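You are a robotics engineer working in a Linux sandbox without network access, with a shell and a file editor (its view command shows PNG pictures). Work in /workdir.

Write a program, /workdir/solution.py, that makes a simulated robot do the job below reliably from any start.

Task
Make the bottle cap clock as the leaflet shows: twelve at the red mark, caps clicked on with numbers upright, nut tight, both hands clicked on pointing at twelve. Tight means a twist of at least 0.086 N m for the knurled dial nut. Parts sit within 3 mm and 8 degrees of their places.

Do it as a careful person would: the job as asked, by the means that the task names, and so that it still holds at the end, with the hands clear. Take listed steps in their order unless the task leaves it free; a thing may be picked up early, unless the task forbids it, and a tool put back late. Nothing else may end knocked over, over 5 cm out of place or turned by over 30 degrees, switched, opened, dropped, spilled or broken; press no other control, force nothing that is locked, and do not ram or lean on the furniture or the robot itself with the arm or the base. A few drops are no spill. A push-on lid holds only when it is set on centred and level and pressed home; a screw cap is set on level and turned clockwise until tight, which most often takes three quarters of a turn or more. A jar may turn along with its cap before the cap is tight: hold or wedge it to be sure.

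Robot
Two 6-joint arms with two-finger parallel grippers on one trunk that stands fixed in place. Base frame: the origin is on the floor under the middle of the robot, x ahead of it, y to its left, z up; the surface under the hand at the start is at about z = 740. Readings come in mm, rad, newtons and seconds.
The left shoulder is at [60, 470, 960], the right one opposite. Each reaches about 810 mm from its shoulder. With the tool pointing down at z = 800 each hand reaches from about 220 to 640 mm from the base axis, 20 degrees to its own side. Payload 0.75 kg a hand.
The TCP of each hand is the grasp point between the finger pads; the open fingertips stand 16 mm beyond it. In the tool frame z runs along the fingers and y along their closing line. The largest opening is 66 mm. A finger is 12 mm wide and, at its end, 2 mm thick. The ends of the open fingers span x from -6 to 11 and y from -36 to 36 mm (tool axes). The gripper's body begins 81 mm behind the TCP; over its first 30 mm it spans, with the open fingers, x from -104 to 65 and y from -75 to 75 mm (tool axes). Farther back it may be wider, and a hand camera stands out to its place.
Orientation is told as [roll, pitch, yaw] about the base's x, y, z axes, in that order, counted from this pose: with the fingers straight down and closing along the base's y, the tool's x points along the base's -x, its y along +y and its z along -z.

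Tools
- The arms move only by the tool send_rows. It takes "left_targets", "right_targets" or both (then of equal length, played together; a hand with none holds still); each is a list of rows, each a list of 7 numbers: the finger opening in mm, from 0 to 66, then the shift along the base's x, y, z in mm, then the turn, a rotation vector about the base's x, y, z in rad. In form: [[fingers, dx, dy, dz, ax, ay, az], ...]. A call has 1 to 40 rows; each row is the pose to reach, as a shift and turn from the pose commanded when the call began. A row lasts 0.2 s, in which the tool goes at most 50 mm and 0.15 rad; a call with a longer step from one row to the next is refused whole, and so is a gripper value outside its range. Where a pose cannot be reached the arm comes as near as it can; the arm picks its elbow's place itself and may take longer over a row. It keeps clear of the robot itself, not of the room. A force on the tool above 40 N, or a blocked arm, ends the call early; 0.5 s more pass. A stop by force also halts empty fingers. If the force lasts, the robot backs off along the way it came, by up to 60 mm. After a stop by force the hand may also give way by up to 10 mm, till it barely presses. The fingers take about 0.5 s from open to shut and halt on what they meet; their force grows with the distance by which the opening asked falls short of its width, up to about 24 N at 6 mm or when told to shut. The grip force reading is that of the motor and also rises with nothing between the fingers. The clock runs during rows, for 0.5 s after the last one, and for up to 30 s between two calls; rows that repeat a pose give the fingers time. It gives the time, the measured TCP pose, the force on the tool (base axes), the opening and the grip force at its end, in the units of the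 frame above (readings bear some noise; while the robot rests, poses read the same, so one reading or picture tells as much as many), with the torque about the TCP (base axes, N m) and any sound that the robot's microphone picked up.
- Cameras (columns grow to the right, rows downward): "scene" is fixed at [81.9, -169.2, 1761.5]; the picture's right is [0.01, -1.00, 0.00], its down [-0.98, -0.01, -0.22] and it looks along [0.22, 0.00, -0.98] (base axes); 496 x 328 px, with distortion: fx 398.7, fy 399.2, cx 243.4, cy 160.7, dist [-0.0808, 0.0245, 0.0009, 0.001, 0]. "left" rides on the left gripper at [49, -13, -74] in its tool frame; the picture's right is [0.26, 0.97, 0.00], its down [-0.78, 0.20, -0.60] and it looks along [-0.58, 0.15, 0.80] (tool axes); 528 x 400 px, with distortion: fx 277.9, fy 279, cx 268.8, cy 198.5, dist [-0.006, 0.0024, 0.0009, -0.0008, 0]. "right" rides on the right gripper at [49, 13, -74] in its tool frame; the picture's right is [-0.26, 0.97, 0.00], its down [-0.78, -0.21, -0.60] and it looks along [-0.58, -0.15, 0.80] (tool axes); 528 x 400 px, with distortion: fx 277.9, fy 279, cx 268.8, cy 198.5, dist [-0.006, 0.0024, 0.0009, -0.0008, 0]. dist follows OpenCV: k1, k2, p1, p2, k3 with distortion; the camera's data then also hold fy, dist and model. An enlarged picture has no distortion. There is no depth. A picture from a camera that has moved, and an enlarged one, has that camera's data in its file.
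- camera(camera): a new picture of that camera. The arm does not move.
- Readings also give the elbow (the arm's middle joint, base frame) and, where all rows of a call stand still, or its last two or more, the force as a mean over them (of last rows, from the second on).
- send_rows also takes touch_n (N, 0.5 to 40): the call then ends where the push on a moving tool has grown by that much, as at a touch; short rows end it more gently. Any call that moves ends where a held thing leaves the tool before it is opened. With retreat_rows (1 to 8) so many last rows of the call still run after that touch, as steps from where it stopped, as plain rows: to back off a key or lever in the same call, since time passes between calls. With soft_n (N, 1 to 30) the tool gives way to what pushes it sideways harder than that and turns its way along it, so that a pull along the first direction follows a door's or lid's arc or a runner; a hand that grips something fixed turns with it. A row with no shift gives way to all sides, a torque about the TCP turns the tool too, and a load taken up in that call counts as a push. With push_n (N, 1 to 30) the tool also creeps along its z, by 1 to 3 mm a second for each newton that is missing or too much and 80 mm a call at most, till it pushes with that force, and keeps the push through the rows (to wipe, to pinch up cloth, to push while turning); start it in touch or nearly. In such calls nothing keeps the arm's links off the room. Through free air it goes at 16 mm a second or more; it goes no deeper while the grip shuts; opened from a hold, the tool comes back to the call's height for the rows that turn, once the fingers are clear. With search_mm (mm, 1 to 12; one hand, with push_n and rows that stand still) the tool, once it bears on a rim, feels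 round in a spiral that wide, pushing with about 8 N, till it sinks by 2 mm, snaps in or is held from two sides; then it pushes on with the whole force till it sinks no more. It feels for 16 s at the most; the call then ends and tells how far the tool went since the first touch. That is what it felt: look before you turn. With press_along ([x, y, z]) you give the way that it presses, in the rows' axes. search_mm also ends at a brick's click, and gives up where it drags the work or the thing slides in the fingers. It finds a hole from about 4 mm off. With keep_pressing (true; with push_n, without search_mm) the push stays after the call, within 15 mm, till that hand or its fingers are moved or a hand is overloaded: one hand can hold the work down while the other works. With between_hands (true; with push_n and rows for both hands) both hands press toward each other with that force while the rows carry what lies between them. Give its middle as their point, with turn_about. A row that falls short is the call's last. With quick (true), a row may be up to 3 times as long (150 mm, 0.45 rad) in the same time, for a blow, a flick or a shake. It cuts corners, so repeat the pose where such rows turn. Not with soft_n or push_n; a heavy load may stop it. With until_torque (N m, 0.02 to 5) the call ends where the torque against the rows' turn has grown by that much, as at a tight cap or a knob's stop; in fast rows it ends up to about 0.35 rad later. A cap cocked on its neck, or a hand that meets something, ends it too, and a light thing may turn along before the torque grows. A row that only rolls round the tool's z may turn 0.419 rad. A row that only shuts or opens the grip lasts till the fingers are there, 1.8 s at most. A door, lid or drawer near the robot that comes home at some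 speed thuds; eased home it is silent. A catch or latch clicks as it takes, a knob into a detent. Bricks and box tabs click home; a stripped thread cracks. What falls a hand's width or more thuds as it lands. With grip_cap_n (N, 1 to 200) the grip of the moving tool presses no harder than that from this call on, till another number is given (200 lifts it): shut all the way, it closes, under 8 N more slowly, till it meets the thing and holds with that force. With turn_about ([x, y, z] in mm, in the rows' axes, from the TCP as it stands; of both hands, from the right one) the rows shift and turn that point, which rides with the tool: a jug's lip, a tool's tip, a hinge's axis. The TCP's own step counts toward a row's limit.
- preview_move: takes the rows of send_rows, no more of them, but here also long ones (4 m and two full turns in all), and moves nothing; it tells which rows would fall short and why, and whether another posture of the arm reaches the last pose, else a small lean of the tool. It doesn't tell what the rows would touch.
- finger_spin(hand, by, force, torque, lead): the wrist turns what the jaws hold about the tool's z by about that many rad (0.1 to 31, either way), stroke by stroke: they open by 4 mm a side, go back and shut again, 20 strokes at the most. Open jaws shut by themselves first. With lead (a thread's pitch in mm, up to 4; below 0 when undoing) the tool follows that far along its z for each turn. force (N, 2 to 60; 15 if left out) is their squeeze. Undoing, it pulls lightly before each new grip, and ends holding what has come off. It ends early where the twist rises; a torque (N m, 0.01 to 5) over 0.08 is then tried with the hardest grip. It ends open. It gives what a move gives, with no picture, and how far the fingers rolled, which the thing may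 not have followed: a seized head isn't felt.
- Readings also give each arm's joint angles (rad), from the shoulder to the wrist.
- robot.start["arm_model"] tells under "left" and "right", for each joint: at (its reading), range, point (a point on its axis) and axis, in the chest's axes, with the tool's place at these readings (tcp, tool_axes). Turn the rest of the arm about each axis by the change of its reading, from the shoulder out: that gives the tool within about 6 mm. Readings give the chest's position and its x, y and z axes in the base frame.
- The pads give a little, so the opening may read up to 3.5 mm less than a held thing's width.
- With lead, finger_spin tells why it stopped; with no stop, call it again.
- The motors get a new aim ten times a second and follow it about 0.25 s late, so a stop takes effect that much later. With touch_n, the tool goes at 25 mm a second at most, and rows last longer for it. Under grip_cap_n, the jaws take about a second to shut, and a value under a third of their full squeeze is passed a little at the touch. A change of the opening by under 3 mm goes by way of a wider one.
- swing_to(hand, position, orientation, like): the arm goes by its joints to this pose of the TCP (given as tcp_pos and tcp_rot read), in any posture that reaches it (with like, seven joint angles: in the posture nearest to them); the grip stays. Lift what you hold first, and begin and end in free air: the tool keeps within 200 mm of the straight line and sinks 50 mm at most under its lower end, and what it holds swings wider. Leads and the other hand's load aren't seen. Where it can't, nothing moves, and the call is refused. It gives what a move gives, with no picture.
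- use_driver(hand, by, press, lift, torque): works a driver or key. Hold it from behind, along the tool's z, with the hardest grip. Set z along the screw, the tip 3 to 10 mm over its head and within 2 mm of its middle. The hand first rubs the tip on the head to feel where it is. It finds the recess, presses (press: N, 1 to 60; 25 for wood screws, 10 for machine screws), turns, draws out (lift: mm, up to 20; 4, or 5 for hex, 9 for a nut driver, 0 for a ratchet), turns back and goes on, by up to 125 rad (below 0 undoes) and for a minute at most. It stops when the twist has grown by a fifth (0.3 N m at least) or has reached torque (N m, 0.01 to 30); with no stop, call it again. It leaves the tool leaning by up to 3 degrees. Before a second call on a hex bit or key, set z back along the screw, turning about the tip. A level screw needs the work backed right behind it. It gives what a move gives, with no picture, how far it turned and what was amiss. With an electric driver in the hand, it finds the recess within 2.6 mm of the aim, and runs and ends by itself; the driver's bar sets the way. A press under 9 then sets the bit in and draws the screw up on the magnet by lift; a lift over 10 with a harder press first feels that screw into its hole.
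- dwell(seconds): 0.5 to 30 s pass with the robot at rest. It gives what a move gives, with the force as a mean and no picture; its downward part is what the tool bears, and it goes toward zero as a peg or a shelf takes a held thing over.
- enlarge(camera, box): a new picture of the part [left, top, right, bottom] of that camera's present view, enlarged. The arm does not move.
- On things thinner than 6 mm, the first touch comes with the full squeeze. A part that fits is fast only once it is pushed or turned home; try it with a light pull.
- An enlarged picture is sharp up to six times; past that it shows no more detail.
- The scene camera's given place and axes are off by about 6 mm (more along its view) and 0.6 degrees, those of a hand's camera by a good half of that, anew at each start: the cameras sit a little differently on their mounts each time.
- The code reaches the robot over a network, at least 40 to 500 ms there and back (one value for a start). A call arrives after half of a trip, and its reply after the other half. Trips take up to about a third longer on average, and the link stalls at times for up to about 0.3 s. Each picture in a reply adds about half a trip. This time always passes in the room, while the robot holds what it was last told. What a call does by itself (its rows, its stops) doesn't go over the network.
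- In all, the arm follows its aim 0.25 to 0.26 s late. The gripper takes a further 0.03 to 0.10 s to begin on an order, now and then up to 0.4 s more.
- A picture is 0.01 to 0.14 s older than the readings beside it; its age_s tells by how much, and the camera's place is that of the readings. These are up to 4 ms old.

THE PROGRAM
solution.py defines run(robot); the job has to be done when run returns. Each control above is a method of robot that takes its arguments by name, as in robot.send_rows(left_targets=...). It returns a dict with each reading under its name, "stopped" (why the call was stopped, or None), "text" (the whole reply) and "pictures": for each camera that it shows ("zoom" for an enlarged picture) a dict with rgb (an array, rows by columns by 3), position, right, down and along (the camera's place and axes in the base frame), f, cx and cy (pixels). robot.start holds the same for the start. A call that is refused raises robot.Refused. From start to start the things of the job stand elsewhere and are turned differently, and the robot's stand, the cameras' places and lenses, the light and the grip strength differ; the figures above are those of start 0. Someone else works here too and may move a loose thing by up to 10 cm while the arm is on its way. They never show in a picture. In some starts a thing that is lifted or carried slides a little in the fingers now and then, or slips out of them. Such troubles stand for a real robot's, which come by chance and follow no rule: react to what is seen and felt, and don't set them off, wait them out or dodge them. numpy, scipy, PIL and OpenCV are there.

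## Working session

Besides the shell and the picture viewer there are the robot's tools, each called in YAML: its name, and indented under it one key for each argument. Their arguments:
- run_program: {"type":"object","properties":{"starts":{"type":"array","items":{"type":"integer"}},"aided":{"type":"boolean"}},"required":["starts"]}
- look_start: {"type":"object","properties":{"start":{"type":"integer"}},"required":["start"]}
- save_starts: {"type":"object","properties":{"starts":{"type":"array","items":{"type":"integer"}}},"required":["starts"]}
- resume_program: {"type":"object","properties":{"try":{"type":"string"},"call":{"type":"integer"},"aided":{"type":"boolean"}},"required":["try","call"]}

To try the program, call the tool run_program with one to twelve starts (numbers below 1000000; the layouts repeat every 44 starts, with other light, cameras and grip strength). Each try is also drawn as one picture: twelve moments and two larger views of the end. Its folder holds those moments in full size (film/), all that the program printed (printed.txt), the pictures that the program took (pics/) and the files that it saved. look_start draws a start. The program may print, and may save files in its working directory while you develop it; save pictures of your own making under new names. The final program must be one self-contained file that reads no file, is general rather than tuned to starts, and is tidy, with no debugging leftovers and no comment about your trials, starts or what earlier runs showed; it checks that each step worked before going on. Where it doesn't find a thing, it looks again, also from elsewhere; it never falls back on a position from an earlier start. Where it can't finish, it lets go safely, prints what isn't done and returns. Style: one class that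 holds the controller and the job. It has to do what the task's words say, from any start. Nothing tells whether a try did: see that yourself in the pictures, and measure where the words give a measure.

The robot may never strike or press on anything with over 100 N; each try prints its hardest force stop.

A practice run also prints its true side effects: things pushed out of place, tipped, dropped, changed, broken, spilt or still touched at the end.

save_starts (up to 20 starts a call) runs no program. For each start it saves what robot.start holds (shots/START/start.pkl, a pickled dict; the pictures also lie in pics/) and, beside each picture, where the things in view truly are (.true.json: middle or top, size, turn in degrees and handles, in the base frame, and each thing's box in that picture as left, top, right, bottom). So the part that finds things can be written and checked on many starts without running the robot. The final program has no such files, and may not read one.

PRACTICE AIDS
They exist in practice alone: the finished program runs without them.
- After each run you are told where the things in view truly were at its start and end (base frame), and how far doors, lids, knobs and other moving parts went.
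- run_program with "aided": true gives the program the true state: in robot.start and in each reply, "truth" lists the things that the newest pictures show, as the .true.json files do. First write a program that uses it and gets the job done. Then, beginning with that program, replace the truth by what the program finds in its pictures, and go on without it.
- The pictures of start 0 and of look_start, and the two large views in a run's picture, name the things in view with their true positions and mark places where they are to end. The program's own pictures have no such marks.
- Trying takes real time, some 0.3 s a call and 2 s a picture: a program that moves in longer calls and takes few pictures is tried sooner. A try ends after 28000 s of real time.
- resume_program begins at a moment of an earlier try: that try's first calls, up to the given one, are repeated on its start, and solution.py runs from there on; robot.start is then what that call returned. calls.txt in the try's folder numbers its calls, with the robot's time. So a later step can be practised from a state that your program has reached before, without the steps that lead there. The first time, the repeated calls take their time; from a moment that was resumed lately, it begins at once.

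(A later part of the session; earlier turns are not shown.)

run_program:
  starts: [16,10,2,4,7,5,15]
  aided: true

```text
start 16: the program ran to its end; ended at 1181 s after 701 calls; force stops 0; side effects: none; picture: runs/020_start16/film.png
truly, at the start (base frame, mm): clock dial middle [375.0, -25.0, 773.0], turned -90.0 degrees; brass washer middle [355.0, 280.0, 758.0], turned 90.0 degrees; number one cap middle [370.0, -197.0, 760.0], turned -70.0 degrees; number two cap middle [440.0, 147.0, 760.0], turned -125.0 degrees; number three cap middle [370.0, -262.0, 760.0], turned -82.0 degrees; number four cap middle [300.0, 147.0, 760.0], turned -35.0 degrees; number five cap middle [440.0, 212.0, 760.0], turned -105.0 degrees; number six cap middle [440.0, -197.0, 760.0], turned -60.0 degrees; number seven cap middle [300.0, 212.0, 760.0], turned -150.0 degrees; number eight cap middle [440.0, -262.0, 760.0], turned -78.0 degrees; number nine cap middle [370.0, 147.0, 760.0], turned -115.0 degrees; number ten cap middle [300.0, -197.0, 760.0], turned -50.0 degrees; number eleven cap middle [300.0, -262.0, 760.0], turned -98.0 degrees; number twelve cap middle [370.0, 212.0, 760.0], turned -135.0 degrees; knurled dial nut middle [425.0, 280.0, 758.0], turned 90.0 degrees; hour hand middle [326.0, -330.0, 760.0], turned -90.0 degrees
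truly, at the end (base frame, mm): clock dial middle [374.0, -24.0, 773.0], turned -90.0 degrees; number one cap middle [368.0, -194.0, 760.0], turned -70.0 degrees; number two cap middle [449.0, 179.0, 752.0], turned -21.0 degrees; number three cap middle [370.0, -262.0, 760.0], turned -81.0 degrees; number four cap middle [314.0, 170.0, 752.0], turned 0.0 degrees; number five cap middle [440.0, 215.0, 760.0], turned -112.0 degrees; number six cap middle [438.0, -198.0, 760.0], turned -55.0 degrees; number seven cap middle [301.0, 213.0, 760.0], turned -149.0 degrees; number eight cap middle [442.0, -260.0, 760.0], turned -78.0 degrees; number nine cap middle [369.0, 146.0, 760.0], turned -114.0 degrees; number ten cap middle [299.0, -194.0, 760.0], turned -50.0 degrees; number eleven cap middle [299.0, -259.0, 760.0], turned -98.0 degrees; number twelve cap middle [369.0, 210.0, 760.0], turned -135.0 degrees; knurled dial nut middle [423.0, 281.0, 758.0], turned 90.0 degrees; hour hand middle [326.0, -329.0, 760.0], turned -90.0 degrees; minute hand middle [432.0, -329.0, 760.0], turned -90.0 degrees

start 10: the program ran to its end; ended at 1250 s after 759 calls; force stops 0; side effects: none; picture: runs/020_start10/film.png
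truly, at the start (base frame, mm): clock dial middle [420.0, -58.0, 773.0], turned -89.0 degrees; brass washer middle [396.0, 246.0, 758.0], turned 91.0 degrees; number one cap middle [418.0, -230.0, 760.0], turned -69.0 degrees; number two cap middle [483.0, 115.0, 760.0], turned -124.0 degrees; number three cap middle [419.0, -295.0, 760.0], turned -81.0 degrees; number four cap middle [343.0, 113.0, 760.0], turned -34.0 degrees; number five cap middle [482.0, 180.0, 760.0], turned -104.0 degrees; number six cap middle [488.0, -229.0, 760.0], turned -59.0 degrees; number seven cap middle [342.0, 178.0, 760.0], turned -149.0 degrees; number eight cap middle [489.0, -294.0, 760.0], turned -77.0 degrees; number nine cap middle [413.0, 114.0, 760.0], turned -114.0 degrees; number ten cap middle [348.0, -231.0, 760.0], turned -49.0 degrees; number eleven cap middle [349.0, -296.0, 760.0], turned -97.0 degrees; number twelve cap middle [412.0, 179.0, 760.0], turned -134.0 degrees; knurled dial nut middle [466.0, 247.0, 758.0], turned 91.0 degrees; hour hand middle [376.0, -364.0, 760.0], turned -89.0 degrees
truly, at the end (base frame, mm): clock dial middle [420.0, -58.0, 773.0], turned -89.0 degrees; brass washer middle [395.0, 247.0, 758.0], turned 91.0 degrees; number one cap middle [423.0, -228.0, 762.0], turned -69.0 degrees; number two cap middle [481.0, 113.0, 760.0], turned -125.0 degrees; number three cap middle [410.0, -288.0, 759.0], turned -85.0 degrees; number four cap middle [341.0, 113.0, 760.0], turned -34.0 degrees; number five cap middle [480.0, 181.0, 760.0], turned -104.0 degrees; number six cap middle [487.0, -229.0, 760.0], turned -58.0 degrees; number seven cap middle [341.0, 177.0, 760.0], turned -150.0 degrees; number eight cap middle [495.0,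 -292.0, 762.0], turned -76.0 degrees; number nine cap middle [413.0, 117.0, 761.0], turned -114.0 degrees; number ten cap middle [351.0, -230.0, 760.0], turned -49.0 degrees; number eleven cap middle [350.0, -296.0, 760.0], turned -98.0 degrees; number twelve cap middle [409.0, 178.0, 760.0], turned -134.0 degrees; knurled dial nut middle [465.0, 248.0, 758.0], turned 91.0 degrees; hour hand middle [376.0, -364.0, 760.0], turned -89.0 degrees

start 2: the program ran to its end; ended at 1223 s after 780 calls; force stops 0; side effects: none; picture: runs/020_start2/film.png
truly, at the start (base frame, mm): clock dial middle [459.0, -7.0, 773.0], turned -90.0 degrees; brass washer middle [439.0, 298.0, 758.0], turned 90.0 degrees; number one cap middle [454.0, -179.0, 760.0], turned -70.0 degrees; number two cap middle [524.0, 164.0, 760.0], turned -125.0 degrees; number three cap middle [454.0, -244.0, 760.0], turned -82.0 degrees; number four cap middle [384.0, 165.0, 760.0], turned -35.0 degrees; number five cap middle [524.0, 229.0, 760.0], turned -105.0 degrees; number six cap middle [524.0, -180.0, 760.0], turned -60.0 degrees; number seven cap middle [384.0, 230.0, 760.0], turned -150.0 degrees; number eight cap middle [524.0, -245.0, 760.0], turned -78.0 degrees; number nine cap middle [454.0, 165.0, 760.0], turned -115.0 degrees; number ten cap middle [384.0, -179.0, 760.0], turned -50.0 degrees; number eleven cap middle [384.0, -244.0, 760.0], turned -98.0 degrees; number twelve cap middle [454.0, 230.0, 760.0], turned -135.0 degrees; knurled dial nut middle [509.0, 297.0, 758.0], turned 90.0 degrees; hour hand middle [410.0, -312.0, 760.0], turned -90.0 degrees
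truly, at the end (base frame, mm): clock dial middle [461.0, -37.0, 773.0], turned -90.0 degrees; number one cap middle [456.0, -180.0, 760.0], turned -70.0 degrees; number two cap middle [523.0, 162.0, 760.0], turned -125.0 degrees; number three cap middle [456.0, -243.0, 760.0], turned -82.0 degrees; number four cap middle [384.0, 162.0, 760.0], turned -35.0 degrees; number five cap middle [525.0, 229.0, 760.0], turned -106.0 degrees; number six cap middle [524.0, -180.0, 760.0], turned -60.0 degrees; number seven cap middle [383.0, 229.0, 760.0], turned -150.0 degrees; number eight cap middle [526.0, -243.0, 760.0], turned -78.0 degrees; number nine cap middle [454.0, 165.0, 760.0], turned -115.0 degrees; number ten cap middle [388.0, -181.0, 762.0], turned -50.0 degrees; number eleven cap middle [385.0, -245.0, 760.0], turned -98.0 degrees; number twelve cap middle [454.0, 228.0, 760.0], turned -135.0 degrees; hour hand middle [410.0, -312.0, 760.0], turned -90.0 degrees; minute hand middle [516.0, -312.0, 760.0], turned -90.0 degrees; teal t-shirt middle [659.0, -528.0, 776.0], its own corners (two of the hem, then the upper outer ends) [[655.0, -449.0, 745.0], [663.0, -521.0, 745.0], [561.0, -577.0, 745.0], [736.0, -473.0, 745.0]], the middle of its top edge [636.0, -612.0, 749.0], 20% lying open

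start 4: the program ran to its end; ended at 1268 s after 796 calls; force stops 0; side effects: none; picture: runs/020_start4/film.png
truly, at the start (base frame, mm): clock dial middle [407.0, -16.0, 773.0], turned -7.0 degrees; brass washer middle [452.0, 290.0, 758.0], turned 91.0 degrees; number one cap middle [475.0, -186.0, 760.0], turned -69.0 degrees; number two cap middle [539.0, 159.0, 760.0], turned -124.0 degrees; number three cap middle [476.0, -251.0, 760.0], turned -81.0 degrees; number four cap middle [399.0, 156.0, 760.0], turned -34.0 degrees; number five cap middle [538.0, 224.0, 760.0], turned -104.0 degrees; number six cap middle [545.0, -185.0, 760.0], turned -59.0 degrees; number seven cap middle [398.0, 221.0, 760.0], turned -149.0 degrees; number eight cap middle [546.0, -250.0, 760.0], turned -77.0 degrees; number nine cap middle [469.0, 157.0, 760.0], turned -114.0 degrees; number ten cap middle [405.0, -188.0, 760.0], turned -49.0 degrees; number eleven cap middle [406.0, -253.0, 760.0], turned -97.0 degrees; number twelve cap middle [468.0, 222.0, 760.0], turned -134.0 degrees; knurled dial nut middle [522.0, 291.0, 758.0], turned 91.0 degrees; hour hand middle [433.0, -320.0, 760.0], turned -89.0 degrees
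truly, at the end (base frame, mm): clock dial middle [408.0, -15.0, 773.0], turned -7.0 degrees; brass washer middle [452.0, 290.0, 758.0], turned 91.0 degrees; number one cap middle [477.0, -184.0, 760.0], turned -28.0 degrees; number two cap middle [542.0, 157.0, 760.0], turned -123.0 degrees; number three cap middle [489.0, -248.0, 759.0], turned -86.0 degrees; number four cap middle [403.0, 153.0, 762.0], turned -32.0 degrees; number five cap middle [538.0, 222.0, 760.0], turned -105.0 degrees; number six cap middle [546.0, -184.0, 760.0], turned -59.0 degrees; number seven cap middle [398.0, 220.0, 760.0], turned -149.0 degrees; number eight cap middle [549.0, -248.0, 760.0], turned -76.0 degrees; number nine cap middle [471.0, 155.0, 760.0], turned -114.0 degrees; number ten cap middle [415.0, -180.0, 760.0], turned -48.0 degrees; number eleven cap middle [411.0, -248.0, 762.0], turned -97.0 degrees; number twelve cap middle [470.0, 220.0, 760.0], turned -134.0 degrees; knurled dial nut middle [522.0, 292.0, 758.0], turned 91.0 degrees; hour hand middle [434.0, -320.0, 760.0], turned -89.0 degrees

start 7: the program ran to its end; ended at 1053 s after 693 calls; force stops 0; side effects: none; picture: runs/020_start7/film.png
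truly, at the start (base frame, mm): clock dial middle [462.0, -25.0, 773.0], turned -89.0 degrees; brass washer middle [436.0, 280.0, 758.0], turned 91.0 degrees; number one cap middle [460.0, -197.0, 760.0], turned -69.0 degrees; number two cap middle [524.0, 149.0, 760.0], turned -124.0 degrees; number three cap middle [461.0, -262.0, 760.0], turned -81.0 degrees; number four cap middle [384.0, 146.0, 760.0], turned -34.0 degrees; number five cap middle [522.0, 214.0, 760.0], turned -104.0 degrees; number six cap middle [530.0, -195.0, 760.0], turned -59.0 degrees; number seven cap middle [382.0, 211.0, 760.0], turned -149.0 degrees; number eight cap middle [531.0, -260.0, 760.0], turned -77.0 degrees; number nine cap middle [454.0, 147.0, 760.0], turned -114.0 degrees; number ten cap middle [390.0, -198.0, 760.0], turned -49.0 degrees; number eleven cap middle [391.0, -263.0, 760.0], turned -97.0 degrees; number twelve cap middle [452.0, 212.0, 760.0], turned -134.0 degrees; knurled dial nut middle [506.0, 281.0, 758.0], turned 91.0 degrees; hour hand middle [419.0, -330.0, 760.0], turned -89.0 degrees
truly, at the end (base frame, mm): clock dial middle [459.0, -30.0, 773.0], turned -89.0 degrees; brass washer middle [436.0, 280.0, 758.0], turned 91.0 degrees; number one cap middle [460.0, -196.0, 760.0], turned -69.0 degrees; number two cap middle [524.0, 149.0, 760.0], turned -124.0 degrees; number three cap middle [462.0, -261.0, 760.0], turned -81.0 degrees; number four cap middle [384.0, 146.0, 760.0], turned -34.0 degrees; number five cap middle [523.0, 214.0, 760.0], turned -104.0 degrees; number six cap middle [530.0, -195.0, 760.0], turned -59.0 degrees; number seven cap middle [426.0, -29.0, 778.0], turned 91.0 degrees; number eight cap middle [532.0, -260.0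, 760.0], turned -77.0 degrees; number nine cap middle [394.0, -31.0, 778.0], turned -126.0 degrees; number ten cap middle [444.0, -88.0, 778.0], turned -37.0 degrees; number eleven cap middle [481.0, -84.0, 778.0], turned -100.0 degrees; number twelve cap middle [453.0, 212.0, 760.0], turned -134.0 degrees; knurled dial nut middle [506.0, 281.0, 758.0], turned 91.0 degrees; hour hand middle [419.0, -330.0, 760.0], turned -89.0 degrees

start 5: the program ran to its end; ended at 1373 s after 796 calls; force stops 0; side effects: none; picture: runs/020_start5/film.png
truly, at the start (base frame, mm): clock dial middle [462.0, -28.0, 773.0], turned -90.0 degrees; brass washer middle [443.0, 277.0, 758.0], turned 90.0 degrees; number one cap middle [457.0, -200.0, 760.0], turned -70.0 degrees; number two cap middle [528.0, 144.0, 760.0], turned -125.0 degrees; number three cap middle [457.0, -265.0, 760.0], turned -82.0 degrees; number four cap middle [388.0, 144.0, 760.0], turned -35.0 degrees; number five cap middle [528.0, 209.0, 760.0], turned -105.0 degrees; number six cap middle [527.0, -200.0, 760.0], turned -60.0 degrees; number seven cap middle [388.0, 209.0, 760.0], turned -150.0 degrees; number eight cap middle [527.0, -265.0, 760.0], turned -78.0 degrees; number nine cap middle [458.0, 144.0, 760.0], turned -115.0 degrees; number ten cap middle [387.0, -200.0, 760.0], turned -50.0 degrees; number eleven cap middle [387.0, -265.0, 760.0], turned -98.0 degrees; number twelve cap middle [458.0, 209.0, 760.0], turned -135.0 degrees; knurled dial nut middle [513.0, 277.0, 758.0], turned 90.0 degrees; hour hand middle [413.0, -333.0, 760.0], turned -90.0 degrees
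truly, at the end (base frame, mm): clock dial middle [406.0, -28.0, 773.0], turned -90.0 degrees; brass washer middle [443.0, 277.0, 758.0], turned 90.0 degrees; number one cap middle [386.0, 18.0, 778.0], turned -69.0 degrees; number two cap middle [528.0, 144.0, 760.0], turned -125.0 degrees; number three cap middle [457.0, -265.0, 760.0], turned -82.0 degrees; number four cap middle [388.0, 144.0, 760.0], turned -35.0 degrees; number five cap middle [528.0, 209.0, 760.0], turned -105.0 degrees; number six cap middle [527.0, -200.0, 760.0], turned -60.0 degrees; number seven cap middle [388.0, 209.0, 760.0], turned -150.0 degrees; number eight cap middle [527.0, -265.0, 760.0], turned -78.0 degrees; number nine cap middle [362.0, -26.0, 778.0], turned -117.0 degrees; number ten cap middle [375.0, -70.0, 778.0], turned -44.0 degrees; number eleven cap middle [462.0, -28.0, 778.0], turned -97.0 degrees; number twelve cap middle [458.0, 209.0, 760.0], turned -135.0 degrees; knurled dial nut middle [513.0, 277.0, 758.0], turned 90.0 degrees; hour hand middle [413.0, -333.0, 760.0], turned -90.0 degrees

start 15: the program ran to its end; ended at 1450 s after 847 calls; force stops 0; side effects: none; picture: runs/020_start15/film.png
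truly, at the start (base frame, mm): clock dial middle [420.0, -31.0, 773.0], turned -90.0 degrees; brass washer middle [397.0, 274.0, 758.0], turned 90.0 degrees; number one cap middle [416.0, -203.0, 760.0], turned -70.0 degrees; number two cap middle [483.0, 142.0, 760.0], turned -125.0 degrees; number three cap middle [417.0, -268.0, 760.0], turned -82.0 degrees; number four cap middle [343.0, 141.0, 760.0], turned -35.0 degrees; number five cap middle [483.0, 207.0, 760.0], turned -105.0 degrees; number six cap middle [486.0, -202.0, 760.0], turned -60.0 degrees; number seven cap middle [343.0, 206.0, 760.0], turned -150.0 degrees; number eight cap middle [487.0, -267.0, 760.0], turned -78.0 degrees; number nine cap middle [413.0, 141.0, 760.0], turned -115.0 degrees; number ten cap middle [346.0, -203.0, 760.0], turned -50.0 degrees; number eleven cap middle [347.0, -268.0, 760.0], turned -98.0 degrees; number twelve cap middle [413.0, 206.0, 760.0], turned -135.0 degrees; knurled dial nut middle [467.0, 275.0, 758.0], turned 90.0 degrees; hour hand middle [373.0, -336.0, 760.0], turned -90.0 degrees
truly, at the end (base frame, mm): clock dial middle [420.0, -31.0, 773.0], turned -89.0 degrees; brass washer middle [397.0, 274.0, 758.0], turned 90.0 degrees; number one cap middle [403.0, 14.0, 778.0], turned -69.0 degrees; number two cap middle [483.0, 142.0, 760.0], turned -125.0 degrees; number three cap middle [417.0, -268.0, 760.0], turned -82.0 degrees; number four cap middle [343.0, 141.0, 760.0], turned -35.0 degrees; number five cap middle [483.0, 207.0, 760.0], turned -105.0 degrees; number six cap middle [486.0, -202.0, 760.0], turned -60.0 degrees; number seven cap middle [343.0, 206.0, 760.0], turned -150.0 degrees; number eight cap middle [487.0, -267.0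, 760.0], turned -78.0 degrees; number nine cap middle [372.0, -28.0, 778.0], turned -114.0 degrees; number ten cap middle [388.0, -73.0, 778.0], turned -49.0 degrees; number eleven cap middle [473.0, -26.0, 778.0], turned -100.0 degrees; number twelve cap middle [413.0, 206.0, 760.0], turned -135.0 degrees; knurled dial nut middle [467.0, 275.0, 758.0], turned 90.0 degrees; hour hand middle [373.0, -336.0, 760.0], turned -90.0 degrees
```

```bash
cd /workdir && cat > dev/g1s.py <<'EOF'
import sys,glob,re,collections
rows=[]
for f in sorted(glob.glob(f'runs/{sys.argv[1]}*/trace.txt')):
    cur=None
    for l in open(f):
        if l.startswith('TRIAL'):
            w=l.split(); cur=dict(f=f.split('/')[1][4:],cap=w[2],arm=w[3],sup=w[4],d=w[6],l=w[8],o=w[10],F=w[12],gz=float(w[14]),w=float(w[16]),dz=float(w[18]),held='',fail=''); rows.append(cur)
        elif l.startswith('HELD') and cur: cur['held']=l[5:].strip()
        elif l.startswith('FAIL') and cur and not cur['held']: cur['fail']=l[5:45].strip()
rows.sort(key=lambda r:(r['sup'],r['l'],float(r['d'])-r['gz']))
for r in rows: print(r['f'],r['cap'],r['arm'][0],r['sup'],'l',r['l'],'o',r['o'],'F',r['F'],'D %.1f'%(float(r['d'])-r['gz']),'w',r['w'],'dz',r['dz'],r['held'],r['fail'])
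EOF
python3 dev/g1s.py 020 | sed 's/start//; s/True //; s/  */ /g' | cut -c1-130
```

```text
7 7 l flat l 0.3 o 4.9 F 6 D 4.8 w 31.3 dz -0.75 31.3 [-0.92 -0.07 1.48] [-0.53 -0.04 -0.06] 
5 9 r flat l 0.3 o 4.9 F 0 D 4.9 w 30.4 dz -0.34 30.4 [0.17 0.14 1.57] [ 1.31 -0.22 0.33] 
7 9 r flat l 0.3 o 4.9 F 6 D 5.2 w 31.3 dz -0.2 31.3 [-0.5 -0.73 2.12] [ 0.66 0.52 -0.11] 
7 10 r flat l 0.3 o 3.5 F 6 D 5.3 w 30.6 dz -0.19 30.6 [-0.74 0.33 0.75] [-0.01 0.29 -0.1 ] 
7 11 r flat l 0.3 o 3.5 F 6 D 5.3 w 31.3 dz -0.14 31.3 [-1.16 -0.75 1.29] [-1.01 -0.13 -0.17] 
15 1 r flat l 0.3 o 3.5 F 6 D 5.3 w 30.0 dz -0.92 30.0 [-0.99 -0.71 1.07] [ 0.97 0.34 -0.04] 
7 11 r flat l 0.3 o 4.9 F 0 D 5.3 w 31.3 dz -0.0 31.3 [-0.63 -0.82 0.83] [-0.64 0.06 0.45] 
7 9 r flat l 0.3 o 4.9 F 0 D 5.5 w 30.6 dz 0.02 30.6 [-0.28 -0.18 0.34] [ 0.25 0.36 -0.06] 
5 1 l flat l 0.3 o 4.9 F 0 D 5.6 w 31.3 dz 0.02 31.3 [0.02 0.05 0.52] [-0.09 0.27 -0.15] 
7 9 l flat l 0.3 o 3.5 F 6 D 5.6 w 31.3 dz -0.1 31.3 [ 0.04 -0.4 1.01] [ 0.18 -0.05 -0.26] 
7 9 l flat l 0.3 o 3.5 F 6 D 5.6 w 30.6 dz -0.02 30.6 [-0.72 0.92 1.2 ] [-0.37 0.76 -0.59] 
5 1 l flat l 0.3 o 4.9 F 0 D 5.6 w 31.3 dz 0.07 31.3 [ 0.56 -0.65 0.54] [ 0.35 -0.22 0.12] 
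15 10 l flat l 0.3 o 3.5 F 0 D 5.6 w 31.2 dz -0.46 31.2 [-0.06 0.41 0.52] [ 0.06 -0. -0.13] 
5 1 l flat l 0.3 o 3.5 F 6 D 5.6 w 31.0 dz -0.18 31.0 [ 0.15 -0.65 0.75] [-0.14 -0.48 -0.1 ] 
5 10 r flat l 0.3 o 4.9 F 0 D 5.7 w 31.0 dz -0.07 31.0 [ 0.9 -0.58 1.17] [1.15 1.1 0.12] 
5 11 r flat l 0.3 o 3.5 F 6 D 5.7 w 31.3 dz -0.21 31.3 [-0.24 -0.2 0.84] [-0.16 0.67 -0.28] 
5 9 l flat l 0.3 o 3.5 F 6 D 5.8 w 30.1 dz -0.0 30.1 [ 0.11 -0.33 -0.34] [ 0.51 -0.44 -0.31] 
5 11 r flat l 0.3 o 3.5 F 6 D 5.8 w 30.1 dz -0.11 30.1 [-0.29 0.62 0.16] [-1.11 0.95 0.11] 
5 9 l flat l 0.3 o 3.5 F 6 D 5.8 w 30.4 dz -0.02 30.4 [0.55 0.36 0.75] [-0.47 0.03 0.34] 
5 11 r flat l 0.3 o 4.9 F 0 D 5.8 w 31.3 dz 0.11 31.3 [-0.29 1.45 0.61] [-0.52 -2.01 -0.01] 
5 9 r flat l 0.3 o 4.9 F 6 D 5.8 w 31.3 dz -0.22 31.3 [-0.96 0.42 0.52] [ 0.47 -1.26 0.17] 
15 9 l flat l 0.3 o 4.9 F 0 D 5.8 w 31.2 dz -0.04 31.2 [1.07 0.11 0.42] [ 0.1 -0.04 0.08] 
5 11 r flat l 0.3 o 4.9 F 6 D 5.8 w 30.4 dz -0.23 30.4 [-0.33 0.98 0.43] [-0.25 -1.9 -0.13] 
5 10 l flat l 0.3 o 3.5 F 0 D 5.9 w 30.1 dz -0.09 30.1 [0.34 0.24 0.34] [ 0.44 -0.73 -0.24] 
7 9 r flat l 0.3 o 3.5 F 0 D 5.9 w 31.3 dz 0.01 31.3 [ 0.63 -0.26 0.87] [-0.83 -0.24 0.7 ] 
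5 9 r flat l 0.3 o 4.9 F 0 D 5.9 w 30.4 dz -0.09 30.4 [-0.72 0.47 0.46] [-1.36 0.06 0.66] 
15 1 l flat l 0.3 o 3.5 F 0 D 5.9 w 31.2 dz -0.11 31.2 [0.34 0.3 0.41] [ 0.27 -0.29 0.08] 
15 1 r flat l 0.3 o 4.9 F 0 D 6.0 w 31.2 dz 0.12 30.8 [-0.76 -0.3 0.55] [-0.05 0.56 -1.01] 
15 9 r flat l 0.3 o 4.9 F 6 D 6.0 w 31.2 dz -0.57 31.2 [-0.59 0.28 1.66] [ 0.95 -0.93 -0.08] 
15 1 l flat l 0.3 o 3.5 F 6 D 6.0 w 31.2 dz 0.0 31.2 [ 0.37 -0.31 1.36] [-0.37 -1.54 0.03] 
5 9 r flat l 0.3 o 3.5 F 6 D 6.1 w 31.3 dz -0.32 31.3 [-1.37 0.42 0.79] [ 0.66 -0.9 0.68] 
15 10 l flat l 0.3 o 3.5 F 6 D 6.1 w 31.2 dz -0.07 31.2 [-0.32 -0.73 0.84] [-0.43 -1.35 -0.18] 
15 9 r flat l 0.3 o 4.9 F 6 D 6.2 w 30.2 dz -0.19 30.4 [-0.19 -0.53 0.87] [0.49 0.89 0.14] 
15 11 r flat l 0.3 o 3.5 F 0 D 6.4 w 31.2 dz -0.02 31.2 [0.59 0.89 0.75] [-0.89 0.72 0.02] 
15 11 r flat l 0.3 o 3.5 F 0 D 6.4 w 31.2 dz 0.26 31.2 [0.36 0.93 0.87] [-0.53 -0.93 0.18] 
15 11 r flat l 0.55 o 3.5 F 0 D 4.8 w 0.0 dz 4.73 bad
7 10 r flat l 0.55 o 3.5 F 0 D 5.1 w 31.3 dz 0.43 31.3 [-1.62 -0.2 1.13] [0.06 0.19 0.15] 
15 1 l flat l 0.55 o 4.9 F 0 D 5.1 w 31.2 dz 0.02 31.2 [4.25 0.81 2.01] [-0.76 0.87 -0.11] 
7 10 l flat l 0.55 o 4.9 F 0 D 5.2 w 30.2 dz -0.4 30.2 [0.56 1.38 1.58] [ 0.78 0.51 -0.45] 
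15 1 r flat l 0.55 o 4.9 F 0 D 5.2 w 31.2 dz 0.12 31.2 [-1.71 -0.11 1.06] [ 0.38 0.09 -0.2 ] 
15 10 r flat l 0.55 o 4.9 F 6 D 5.3 w 31.2 dz -0.67 31.2 [ 0.05 -0.22 0.73] [-0.49 -0.25 -0.25] 
15 10 l flat l 0.55 o 4.9 F 6 D 5.3 w 30.0 dz -0.41 30.0 [ 0.26 -1.12 0.68] [-0.29 -1.11 -0.02] 
15 11 l flat l 0.55 o 3.5 F 0 D 5.3 w 30.0 dz 0.03 30.0 [ 0.51 -0.39 0.51] [ 0.18 -0.9 -0.03] 
7 7 r flat l 0.55 o 4.9 F 0 D 5.3 w 31.3 dz -0.0 stopped in row 6 (right hand): the held
5 10 l flat l 0.55 o 3.5 F 6 D 5.4 w 0.0 dz 5.0 bad
15 9 l flat l 0.55 o 4.9 F 0 D 5.5 w 30.0 dz -0.21 30.0 [ 0.82 -0.51 0.5 ] [ 0.01 -0.58 -0.19] 
7 11 r flat l 0.55 o 4.9 F 0 D 5.5 w 29.9 dz 0.4 stopped in row 4 (right hand): the held
7 9 r flat l 0.55 o 4.9 F 6 D 5.5 w 30.6 dz -0.12 30.6 [ 0.78 -1.54 1.32] [-0.19 0.88 -0.04] 
7 9 r flat l 0.55 o 4.9 F 6 D 5.5 w 31.3 dz -0.01 31.3 [ 0.12 -0.97 1.71] [0.79 1.38 0.25] 
5 1 l flat l 0.55 o 3.5 F 0 D 5.5 w 31.0 dz -0.19 31.0 [0.01 0.34 0.94] [0.01 0.03 0.31] 
5 10 l flat l 0.55 o 4.9 F 0 D 5.6 w 31.0 dz -0.04 31.0 [ 0.27 -0.64 0.79] [ 0.08 0.06 -0.21] 
5 1 l flat l 0.55 o 3.5 F 0 D 5.6 w 31.3 dz 0.16 31.3 [1.15 0.68 1.25] [-1.1 2.05 -0.22] 
5 10 l flat l 0.55 o 4.9 F 6 D 5.6 w 31.3 dz -0.13 31.3 [1.44 0.58 2.6 ] [-2.64 4.4 -0.34] 
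7 10 r flat l 0.55 o 4.9 F 0 D 5.6 w 31.3 dz -0.12 31.3 [ 1.13 -0.19 1.61] [-0.13 0.47 -0.69] 
15 11 l flat l 0.55 o 4.9 F 0 D 5.7 w 30.0 dz 0.01 30.0 [ 0.95 -0.45 0.76] [-0.07 -0.06 -0.05] 
5 9 r flat l 0.55 o 3.5 F 6 D 5.7 w 30.1 dz -0.1 30.1 [-0.65 0.05 0.72] [0.67 0.17 0.28] 
7 10 r flat l 0.55 o 4.9 F 6 D 5.8 w 31.3 dz -0.09 31.3 [-0.47 -1.44 0.61] [-0.48 0.4 -0.46] 
15 9 r flat l 0.55 o 3.5 F 0 D 5.8 w 31.2 dz 0.51 31.2 [-1.44 -0.86 0.25] [-0.13 0.26 -0.06] 
5 11 r flat l 0.55 o 4.9 F 6 D 5.8 w 31.0 dz -0.32 31.0 [-0.5 -0.04 0.21] [-0.13 -0.04 0.22] 
15 9 l flat l 0.55 o 3.5 F 6 D 5.8 w 30.2 dz -0.59 30.2 [-0.5 1.13 0.97] [-0.1 -0.27 0.78] 
15 1 l flat l 0.55 o 4.9 F 0 D 5.9 w 31.2 dz -0.01 31.2 [1.37 0.05 0.94] [-0.42 0.56 -0.17] 
5 10 l flat l 0.55 o 3.5 F 0 D 5.9 w 31.0 dz 0.11 31.0 [0.39 0.26 0.11] [ 0.05 0.03 -0.25] 
7 10 r flat l 0.55 o 3.5 F 0 D 5.9 w 31.3 dz 0.0 31.3 [-0.14 0.96 0.73] [-0.35 1.06 -0.35] 
7 10 l flat l 0.55 o 3.5 F 0 D 5.9 w 30.2 dz 0.25 30.2 [-0.13 1.34 0.54] [ 0.08 -0.62 -0.18] 
15 9 l flat l 0.55 o 4.9 F 6 D 5.9 w 31.2 dz -0.01 31.2 [1.24 0.11 0.43] [-0.68 0.2 -0.44] 
5 11 r flat l 0.55 o 3.5 F 6 D 6.0 w 31.0 dz -0.04 31.0 [0.52 0.02 0.73] [-0.75 0.1 0.04] 
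15 10 r flat l 0.55 o 4.9 F 6 D 6.1 w 30.2 dz -0.27 30.2 [-0.48 -0.59 1. ] [0.34 0.91 0.05] 
15 11 r flat l 0.55 o 4.9 F 0 D 6.4 w 30.4 dz 0.12 30.4 [-1.71 -0.14 0.53] [ 1.05 -0.27 0.09] 
15 10 l flat l 0.55 o 4.9 F 0 D 6.4 w 30.0 dz -0.01 30.0 [ 0.16 -0.65 0.82] [-0.52 -0.88 -0.37] 
15 10 r flat l 0.55 o 4.9 F 0 D 6.4 w 30.0 dz 0.07 30.0 [ 0.04 1.29 -0.44] [-0.1 -0.7 -0.15] 
10 3 r post l 0.3 o 3.5 F 0 D 5.1 w 29.7 dz 0.82 stopped in row 4 (right hand): the held
10 2 l post l 0.3 o 4.9 F 0 D 5.2 w 30.0 dz 0.23 30.0 [-0. 0.96 0.46] [ 0.48 3.68 -0.66] 
10 7 l post l 0.3 o 4.9 F 0 D 5.2 w 30.0 dz 0.21 30.0 [1. 1.18 0.01] [ 0.57 -0.98 0.17] 
2 10 r post l 0.3 o 2.0 F 0 D 5.4 w 30.4 dz -0.1 30.4 [-0.4 1.89 0.48] [-2.33 0.74 -0.17] 
16 5 l post l 0.3 o 4.9 F 0 D 5.4 w 31.1 dz -0.14 31.1 [-0.23 -1.48 -0.05] [-0.03 -1.77 0.35] 
4 6 r post l 0.3 o 2.0 F 0 D 5.5 w 30.2 dz 1.24 30.2 [ 0.45 -0.5 0.41] [ 0.52 0.37 -0.11] 
4 7 l post l 0.3 o 2.0 F 0 D 5.6 w 30.2 dz 0.1 30.2 [-0.03 -0.18 0.79] [-0.63 -1.28 0.33] 
10 4 l post l 0.3 o 2.0 F 0 D 5.9 w 30.0 dz -0.09 30.0 [ 0.32 -0.01 0.03] [ 0.84 -0.51 -0.34] 
10 9 l post l 0.3 o 3.5 F 0 D 5.9 w 0.0 dz 5.37 bad
16 7 l post l 0.3 o 3.5 F 0 D 6.0 w 30.8 dz -0.07 30.8 [ 0.78 -0.47 1.3 ] [ 5.85 -2.86 0.24] 
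16 3 r post l 0.3 o 4.9 F 0 D 6.0 w 30.2 dz 0.26 30.2 [-0.72 -0.26 -0.02] [ 0.51 0.16 -0.09] 
2 1 r post l 0.3 o 2.0 F 0 D 6.1 w 31.5 dz 0.01 31.5 [-0.51 0.19 1.09] [-3.63 -3.84 -1.09] 
10 6 r post l 0.3 o 3.5 F 0 D 6.2 w 31.1 dz 0.0 31.1 [0.98 0.5 0.3 ] [-0.81 -0.76 0.39] 
10 10 r post l 0.3 o 2.0 F 0 D 6.3 w 31.1 dz -0.12 31.1 [-0.24 1.62 0.69] [-0.87 1.52 -0.56] 
2 12 l post l 0.3 o 2.0 F 0 D 6.3 w 31.3 dz 0.08 31.3 [0. 0.43 0.7 ] [-1.5 0.59 0.08] 
10 9 l post l 0.3 o 2.0 F 0 D 6.3 w 31.1 dz -0.39 31.1 [-0.09 -0.08 0.12] [0.09 0.76 0.31] 
4 5 l post l 0.3 o 4.9 F 0 D 6.3 w 31.1 dz 0.1 31.1 [-0.49 0.01 0.64] [-0.49 0.87 -0.18] 
10 5 l post l 0.3 o 4.9 F 0 D 6.3 w 30.8 dz 0.07 30.8 [ 0.87 -1.98 1.78] [-1.3 6.53 9.5 ] 
2 9 l post l 0.3 o 3.5 F 0 D 6.3 w 30.6 dz 0.14 30.6 [-0.24 -0.01 0.54] [1.36 1.45 0.11] 
7 11 r post l 0.3 o 3.5 F 0 D 6.8 w 30.6 dz 0.3 30.6 [-0.88 -1.17 1.3 ] [-0.39 2.28 -0.08] 
4 9 l post l 0.3 o 2.0 F 0 D 6.8 w 31.1 dz -0.08 31.1 [-0.83 0.96 1.15] [-1.28 1.42 0.36] 
2 2 l post l 0.3 o 2.0 F 0 D 6.9 w 30.6 dz 0.09 30.6 [ 0.27 -0.18 0.84] [-3.67 -0.04 -0.02] 
15 11 r post l 0.3 o 3.5 F 0 D 6.9 w 30.4 dz -0.41 30.4 [0.41 0.45 0.86] [-1.39 1.13 -0.03] 
15 9 l post l 0.3 o 3.5 F 0 D 6.9 w 31.2 dz 0.11 31.2 [0.26 1.15 0.19] [ 2.34 0.19 -0.38] 
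5 10 r post l 0.3 o 3.5 F 0 D 6.9 w 31.3 dz -0.12 31.3 [0.55 0.69 0.8 ] [-1.2 1.24 -0.21] 
10 11 r post l 0.3 o 3.5 F 0 D 6.9 w 30.2 dz 0.33 30.2 [-0.98 -0.61 0.07] [-0.75 0.91 -0.15] 
4 12 l post l 0.3 o 2.0 F 0 D 6.9 w 30.2 dz -0.27 30.2 [-1. 0.82 1.04] [-1.61 0.51 -0.13] 
10 1 r post l 0.3 o 4.9 F 0 D 6.9 w 30.8 dz -0.07 30.8 [-0.54 0.2 1.33] [-3.22 -3.76 -1.02] 
7 10 r post l 0.3 o 3.5 F 0 D 7.0 w 30.6 dz 0.15 30.6 [ 0.12 -0.15 0.32] [ 0.15 -1.21 0.07] 
2 4 l post l 0.3 o 3.5 F 0 D 7.0 w 30.6 dz 0.47 30.6 [ 0.51 -0.57 0.15] [ 0.39 -0.21 0.05] 
7 9 l post l 0.3 o 3.5 F 0 D 7.0 w 31.3 dz 0.3 31.3 [-0.92 0.22 0.47] [ 1.34 -1.49 0.1 ] 
4 9 l post l 0.3 o 2.0 F 0 D 7.1 w 31.1 dz -0.19 31.1 [-0.23 0.29 1.35] [-1.36 -4. 0.35] 
15 1 r post l 0.3 o 3.5 F 0 D 7.2 w 30.4 dz 0.09 30.4 [-0.31 -0.37 0.41] [-1.4 0.9 0.03] 
7 7 l post l 0.3 o 3.5 F 0 D 7.2 w 31.3 dz 0.54 31.3 [-0.1 -0.2 0.08] [-0.56 0.63 0.11] 
4 4 l post l 0.3 o 3.5 F 0 D 7.2 w 30.2 dz -0.1 30.2 [-0.13 0.77 1.32] [-5.09 0.74 0.68] 
16 1 r post l 0.3 o 2.0 F 0 D 7.3 w 30.2 dz 0.06 30.2 [ 0.21 -1.8 0.34] [-0.97 2.28 0.44] 
15 10 r post l 0.3 o 3.5 F 0 D 7.3 w 30.4 dz 0.13 30.4 [1.11 0.7 0.24] [-0.25 0.9 -0.06] 
10 5 l post l 0.3 o 2.0 F 0 D 7.3 w 31.3 dz 0.44 31.3 [ 0.05 0.07 -0.06] [ 1.06 0.73 -0.17] 
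4 10 r post l 0.3 o 4.9 F 0 D 7.3 w 30.2 dz -0.2 30.2 [-0.73 -0.35 1.18] [-1.21 0.84 -0.15] 
16 9 l post l 0.3 o 4.9 F 0 D 7.3 w 30.2 dz 0.0 30.2 [-0.34 0.89 0.65] [0.12 0.29 0.16] 
2 6 r post l 0.3 o 4.9 F 0 D 7.3 w 31.5 dz 0.52 31.5 [ 0.1 -0.48 0.34] [0.3 0.57 0.2 ] 
2 3 r post l 0.3 o 4.9 F 0 D 7.4 w 30.6 dz 0.08 30.6 [ 0.03 -0.2 0.47] [ 1.4 -0.44 0.1 ] 
16 5 l post l 0.3 o 3.5 F 0 D 7.4 w 31.3 dz 0.14 31.3 [-0.44 -0.81 0.41] [ 0.03 -1.77 0.45] 
16 6 r post l 0.3 o 3.5 F 0 D 7.5 w 31.3 dz 0.11 31.3 [0.18 0.34 0.6 ] [0.49 1.65 0.42] 
4 6 r post l 0.3 o 3.5 F 0 D 7.7 w 30.2 dz 0.4 30.2 [-0.08 -0.35 -1.39] [ 0.91 0.59 -0.84] 
5 11 r post l 0.3 o 3.5 F 0 D 7.7 w 31.3 dz -0.0 31.3 [-0.12 0.21 0. ] [-0.75 0.35 0.33] 
5 9 l post l 0.3 o 3.5 F 0 D 7.8 w 31.3 dz 0.01 31.3 [ 0.82 -0.22 0.19] [-1.23 0.73 0.28] 
10 1 r post l 0.3 o 3.5 F 0 D 7.8 w 30.2 dz 0.19 30.2 [-0.89 -0.05 0.76] [-0.02 0.81 0.14] 
4 2 l post l 0.3 o 3.5 F 0 D 7.8 w 31.1 dz 0.12 31.1 [0.17 0.18 0.57] [-0.65 0.15 -0.09] 
16 10 r post l 0.3 o 2.0 F 0 D 7.9 w 30.5 dz -0.07 30.5 [-0.62 -1.41 0.52] [-0.55 0.13 0.59] 
5 1 r post l 0.3 o 3.5 F 0 D 7.9 w 31.3 dz -0.14 31.3 [0.24 0.87 0.4 ] [-0.98 2.49 -0.05] 
2 12 l post l 0.3 o 4.9 F 0 D 7.9 w 31.5 dz 0.19 30.6 [-0.22 -0.29 0.22] [ 1.99 1.19 18.17] 
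16 4 l post l 0.3 o 3.5 F 0 D 7.9 w 31.3 dz -0.08 31.3 [ 0.21 -0.06 0.77] [ 0.63 -2.56 -0.04] 
16 12 l post l 0.3 o 4.9 F 0 D 7.9 w 30.2 dz -0.0 30.2 [-0.67 0.79 1.11] [ 0.76 -4.02 -0.01] 
2 3 r post l 0.3 o 4.9 F 0 D 8.0 w 30.6 dz -0.02 30.6 [0.26 0.03 0.09] [-1.23 -0.27 0.12] 
4 11 r post l 0.3 o 4.9 F 0 D 8.0 w 30.2 dz 0.44 30.2 [0.46 0.17 0.59] [1.66 0.47 0.07] 
2 12 l post l 0.3 o 3.5 F 0 D 8.1 w 30.6 dz 0.1 30.6 [0.49 0.27 0.38] [ 0.79 1.44 -0.08] 
2 3 r post l 0.3 o 2.0 F 0 D 8.1 w 30.6 dz -0.08 30.6 [-0.02 -0.53 0.52] [ 0.75 -0.92 -0.16] 
10 10 r post l 0.3 o 2.0 F 0 D 8.3 w 31.3 dz 0.04 31.3 [-0.71 0.01 0.32] [ 0.05 0.49 -0.14] 
2 5 l post l 0.3 o 2.0 F 0 D 8.3 w 30.4 dz 0.18 30.4 [-0.27 0.23 0.83] [2.98 2.9 0.25] 
2 7 l post l 0.3 o 3.5 F 0 D 8.4 w 30.6 dz 0.11 30.6 [0.4 2.23 0.57] [1.91 1.26 0.03] 
10 8 r post l 0.3 o 4.9 F 0 D 8.5 w 30.2 dz 0.27 30.2 [-0.17 0.01 0.42] [-0.02 0.63 -0.04] 
16 5 l post l 0.55 o 3.5 F 0 D 5.1 w 30.2 dz 0.36 30.2 [-0.44 -1.15 1.3 ] [-1.27 -2.08 0.08] 
4 3 r post l 0.55 o 2.0 F 0 D 5.8 w 6.2 dz 12.15 bad
4 12 l post l 0.55 o 3.5 F 0 D 5.8 w 30.2 dz -0.0 30.2 [-0.98 0.95 0.47] [-0.54 0.47 -0.29] 
16 10 r post l 0.55 o 4.9 F 0 D 5.8 w 30.2 dz 0.1 30.2 [ 0.19 -2.08 0.57] [-0.42 0.92 0.15] 
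16 8 r post l 0.55 o 3.5 F 0 D 5.9 w 30.0 dz 0.1 30.0 [-0.32 0. 0.14] [-1.13 1.76 -0.17] 
16 9 l post l 0.55 o 4.9 F 0 D 5.9 w 30.0 dz -0.01 30.0 [-1.13 -0.81 1.03] [ 0.05 -1.37 -0.43] 
2 9 l post l 0.55 o 2.0 F 0 D 5.9 w 30.4 dz 0.11 30.4 [ 0.42 -0.48 0.52] [-0.28 2.26 -0.36] 
16 1 r post l 0.55 o 4.9 F 0 D 5.9 w 31.1 dz 0.09 31.1 [ 0.74 -1.44 0.07] [-0.85 -0.11 -0.48] 
4 5 l post l 0.55 o 3.5 F 0 D 6.0 w 30.2 dz 0.18 30.2 [-0.05 1.31 0.85] [0.6 1.34 0.3 ] 
10 12 l post l 0.55 o 4.9 F 0 D 6.0 w 31.3 dz 0.0 31.3 [-0.14 0.38 0.48] [-0.3 3.92 0.55] 
4 10 r post l 0.55 o 2.0 F 0 D 6.0 w 30.2 dz 0.13 30.2 [-0.21 -0.15 0.33] [ 0.23 -0.36 -0.44] 
4 2 l post l 0.55 o 3.5 F 0 D 6.0 w 30.2 dz 0.1 30.2 [-0.12 0.17 1.38] [ 1.33 -2.88 -0.88] 
4 11 r post l 0.55 o 3.5 F 0 D 6.0 w 31.1 dz 0.09 31.1 [-0.7 -1.6 0.72] [ 0.82 -0.79 0.83] 
16 3 r post l 0.55 o 3.5 F 0 D 6.1 w 30.0 dz 0.08 30.0 [-0.22 -0.13 0.89] [-1.88 2.22 -0.14] 
2 7 l post l 0.55 o 3.5 F 0 D 6.1 w 30.1 dz 0.02 30.1 [ 0.53 0.08 -0.24] [-0.51 0.67 -0.02] 
2 8 r post l 0.55 o 2.0 F 0 D 6.1 w 30.4 dz 0.16 30.4 [-0.77 0.27 0.84] [ 1.31 -2.51 -0. ] 
2 1 r post l 0.55 o 2.0 F 0 D 6.1 w 30.1 dz -0.08 30.1 [0.31 1.32 0.59] [-0.33 -2.31 5.2 ] 
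16 8 r post l 0.55 o 3.5 F 0 D 6.2 w 31.3 dz -0.28 31.3 [-0.23 -1.2 0.48] [-0.4 1. 0.32] 
16 6 r post l 0.55 o 2.0 F 0 D 6.2 w 23.2 dz 0.08 bad
10 5 l post l 0.55 o 3.5 F 0 D 6.3 w 31.3 dz 0.0 31.3 [-0.49 0.12 0.73] [1.9 3.54 0.81] 
10 3 r post l 0.55 o 2.0 F 0 D 6.3 w 30.0 dz 0.12 30.0 [-0.95 0.24 -0.01] [-0.31 0.38 -0.28] 
2 2 l post l 0.55 o 3.5 F 0 D 6.3 w 30.1 dz -0.01 30.1 [-0.34 1.3 1.15] [-4.26 8.21 -3.55] 
2 10 r post l 0.55 o 2.0 F 0 D 6.3 w 30.6 dz -0.01 30.6 [-0.33 1.83 0.37] [-0.45 1.32 -0.52] 
16 7 l post l 0.55 o 2.0 F 0 D 6.4 w 30.2 dz 0.13 30.2 [0.11 0.06 0.37] [-0.89 1.16 -0.1 ] 
4 5 l post l 0.55 o 3.5 F 0 D 6.4 w 30.2 dz 0.21 30.2 [-0.64 1.72 1.43] [1.25 3.51 0.4 ] 
16 2 l post l 0.55 o 2.0 F 0 D 6.4 w 28.6 dz 2.85 stopped in row 4 (left hand): the held t
2 5 l post l 0.55 o 3.5 F 0 D 6.4 w 31.3 dz -0.23 31.3 [0.4 0.94 0.68] [ 2.3 2.04 -0.61] 
16 1 r post l 0.55 o 4.9 F 0 D 6.5 w 30.2 dz 0.0 30.2 [ 1.34 -1.66 0.29] [ 0.28 -1.45 -0.32] 
4 1 r post l 0.55 o 3.5 F 0 D 6.5 w 31.1 dz 0.11 31.1 [-1.16 -0.36 0.4 ] [0.87 0.84 0.24] 
4 2 l post l 0.55 o 3.5 F 0 D 6.6 w 31.1 dz 0.28 31.1 [ 0.28 -0.04 0.48] [-0.16 -1.56 0.23] 
2 1 r post l 0.55 o 2.0 F 0 D 6.7 w 30.4 dz 0.01 30.4 [0.8 0.19 0.47] [-3.21 -1.33 0.55] 
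2 6 r post l 0.55 o 4.9 F 0 D 6.8 w 31.3 dz -0.01 31.3 [ 0.22 1.76 -0.25] [-0.35 -0.39 -0.18] 
10 11 r post l 0.55 o 2.0 F 0 D 6.8 w 30.2 dz 0.71 30.2 [-0.14 0.93 0.46] [-1. 0.58 0.15] 
4 3 r post l 0.55 o 2.0 F 0 D 7.0 w 31.1 dz -0.24 31.1 [-0.32 -0.91 1.2 ] [ 1.43 -2.35 1.11] 
10 6 r post l 0.55 o 4.9 F 0 D 7.2 w 30.2 dz 0.29 30.2 [-1.22 0.58 0.51] [ 0.25 -0.55 -0.25] 
2 4 l post l 0.55 o 2.0 F 0 D 7.2 w 30.6 dz -0.0 30.6 [0.57 0.02 0.1 ] [ 1.1 -1.54 0.22] 
2 8 r post l 0.55 o 4.9 F 0 D 7.2 w 31.5 dz 0.21 31.5 [-0.58 0.5 0.14] [-0.18 0.39 0.11] 
10 7 l post l 0.55 o 3.5 F 0 D 7.3 w 31.1 dz -0.42 31.1 [ 0.65 -0.08 -0.28] [ 0.27 -1.56 0.4 ] 
2 2 l post l 0.55 o 4.9 F 0 D 7.3 w 30.4 dz 0.56 30.4 [-0.27 0.05 0.71] [-3.69 3.58 -0.14] 
2 5 l post l 0.55 o 2.0 F 0 D 7.3 w 30.6 dz 0.13 30.6 [-0.59 -0.41 0.14] [0.46 1.71 0.52] 
10 8 r post l 0.55 o 3.5 F 0 D 7.3 w 30.2 dz 0.14 30.2 [-0.98 1.43 0.59] [ 0.5 -0.89 -0.29] 
16 12 l post l 0.55 o 4.9 F 0 D 7.3 w 31.1 dz 0.09 31.1 [-0.97 0.92 0.44] [ 0.12 -0.39 0. ] 
16 12 l post l 0.55 o 3.5 F 0 D 7.3 w 31.1 dz 0.4 31.1 [0.21 0.39 0.24] [ 1.28 0.81 -0.03] 
4 7 l post l 0.55 o 4.9 F 0 D 7.3 w 30.2 dz 0.28 30.2 [-0.9 0.62 0.44] [-0.56 0.72 0.08] 
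10 1 r post l 0.55 o 2.0 F 0 D 7.4 w 30.2 dz 0.3 30.2 [0.17 0.37 0.72] [-0.54 -0.09 0.4 ] 
10 12 l post l 0.55 o 3.5 F 0 D 7.5 w 30.2 dz -0.1 30.2 [0.1 0.68 0.3 ] [1.26 2.9 0.05] 
16 3 r post l 0.55 o 2.0 F 0 D 7.8 w 30.2 dz -0.14 30.2 [-0.12 0.26 0.8 ] [-0.85 3.2 -0.42] 
4 12 l post l 0.55 o 4.9 F 0 D 7.8 w 31.1 dz 0.09 31.1 [-0.19 -0.27 1.51] [-0.63 -3.96 0.43] 
16 11 r post l 0.55 o 4.9 F 0 D 7.9 w 30.2 dz -0.17 30.2 [-0.3 -0.46 0.45] [-1.6 1.26 0.07] 
4 4 l post l 0.55 o 3.5 F 0 D 7.9 w 30.2 dz -0.01 30.2 [0.2 0.43 0.88] [-0.52 0.22 -0.38] 
2 4 l post l 0.55 o 3.5 F 0 D 7.9 w 31.3 dz 0.09 31.3 [ 0.8 -0.06 -0.24] [-0.2 -0.38 0.17] 
10 2 l post l 0.55 o 3.5 F 0 D 8.0 w 31.1 dz -0.05 31.1 [ 0.98 0.31 -0.13] [ 0.56 0.16 -0.05] 
10 12 l post l 0.55 o 2.0 F 0 D 8.0 w 31.3 dz -0.25 31.3 [-0.36 0.67 0.48] [ 3.06 0.91 -0.61] 
2 11 r post l 0.55 o 4.9 F 0 D 8.1 w 30.6 dz 0.1 30.6 [ 0. -0.4 0.06] [-0.94 0.5 0.12] 
2 11 r post l 0.55 o 3.5 F 0 D 8.1 w 30.6 dz 0.57 30.6 [-0.34 0.99 0.1 ] [-0.58 -1.85 -0.03] 
10 4 l post l 0.55 o 2.0 F 0 D 8.1 w 30.2 dz -0.24 30.2 [ 0.59 -0.65 0.06] [ 1.1 -1.68 0.19] 
10 2 l post l 0.55 o 4.9 F 0 D 8.2 w 30.2 dz -0.33 30.2 [0.06 0.07 0.06] [-0.49 0.58 -0.13] 
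10 4 r post l 0.55 o 2.0 F 0 D 8.3 w 30.2 dz 0.08 30.2 [ 0.41 -0.36 0.11] [-1.07 0.02 -0.06] 
16 11 r post l 0.55 o 2.0 F 0 D 8.3 w 31.3 dz 0.09 31.3 [ 2.06 -1.1 0.53] [0.45 0.83 0.65] 
4 8 r post l 0.55 o 2.0 F 0 D 8.4 w 30.5 dz 0.01 30.5 [0.23 0.12 0.72] [ 1.02 -0.24 -0.28] 
4 4 l post l 0.55 o 2.0 F 0 D 8.4 w 31.1 dz 0.36 31.1 [0.58 0.69 1. ] [-1.86 -0.84 -0.36] 
4 8 r post l 0.55 o 3.5 F 0 D 8.4 w 30.5 dz 0.0 30.5 [0.19 0.22 0.97] [ 0.71 -0.94 -0.23] 
4 1 r post l 0.55 o 4.9 F 0 D 8.4 w 31.1 dz 0.09 31.1 [-1.01 -0.51 0.76] [-0.22 -0.54 0.52] 
4 1 r post l 0.55 o 2.0 F 0 D 8.5 w 30.5 dz -0.18 30.5 [0.01 0.36 0.72] [0.25 0.24 0.12] 
```

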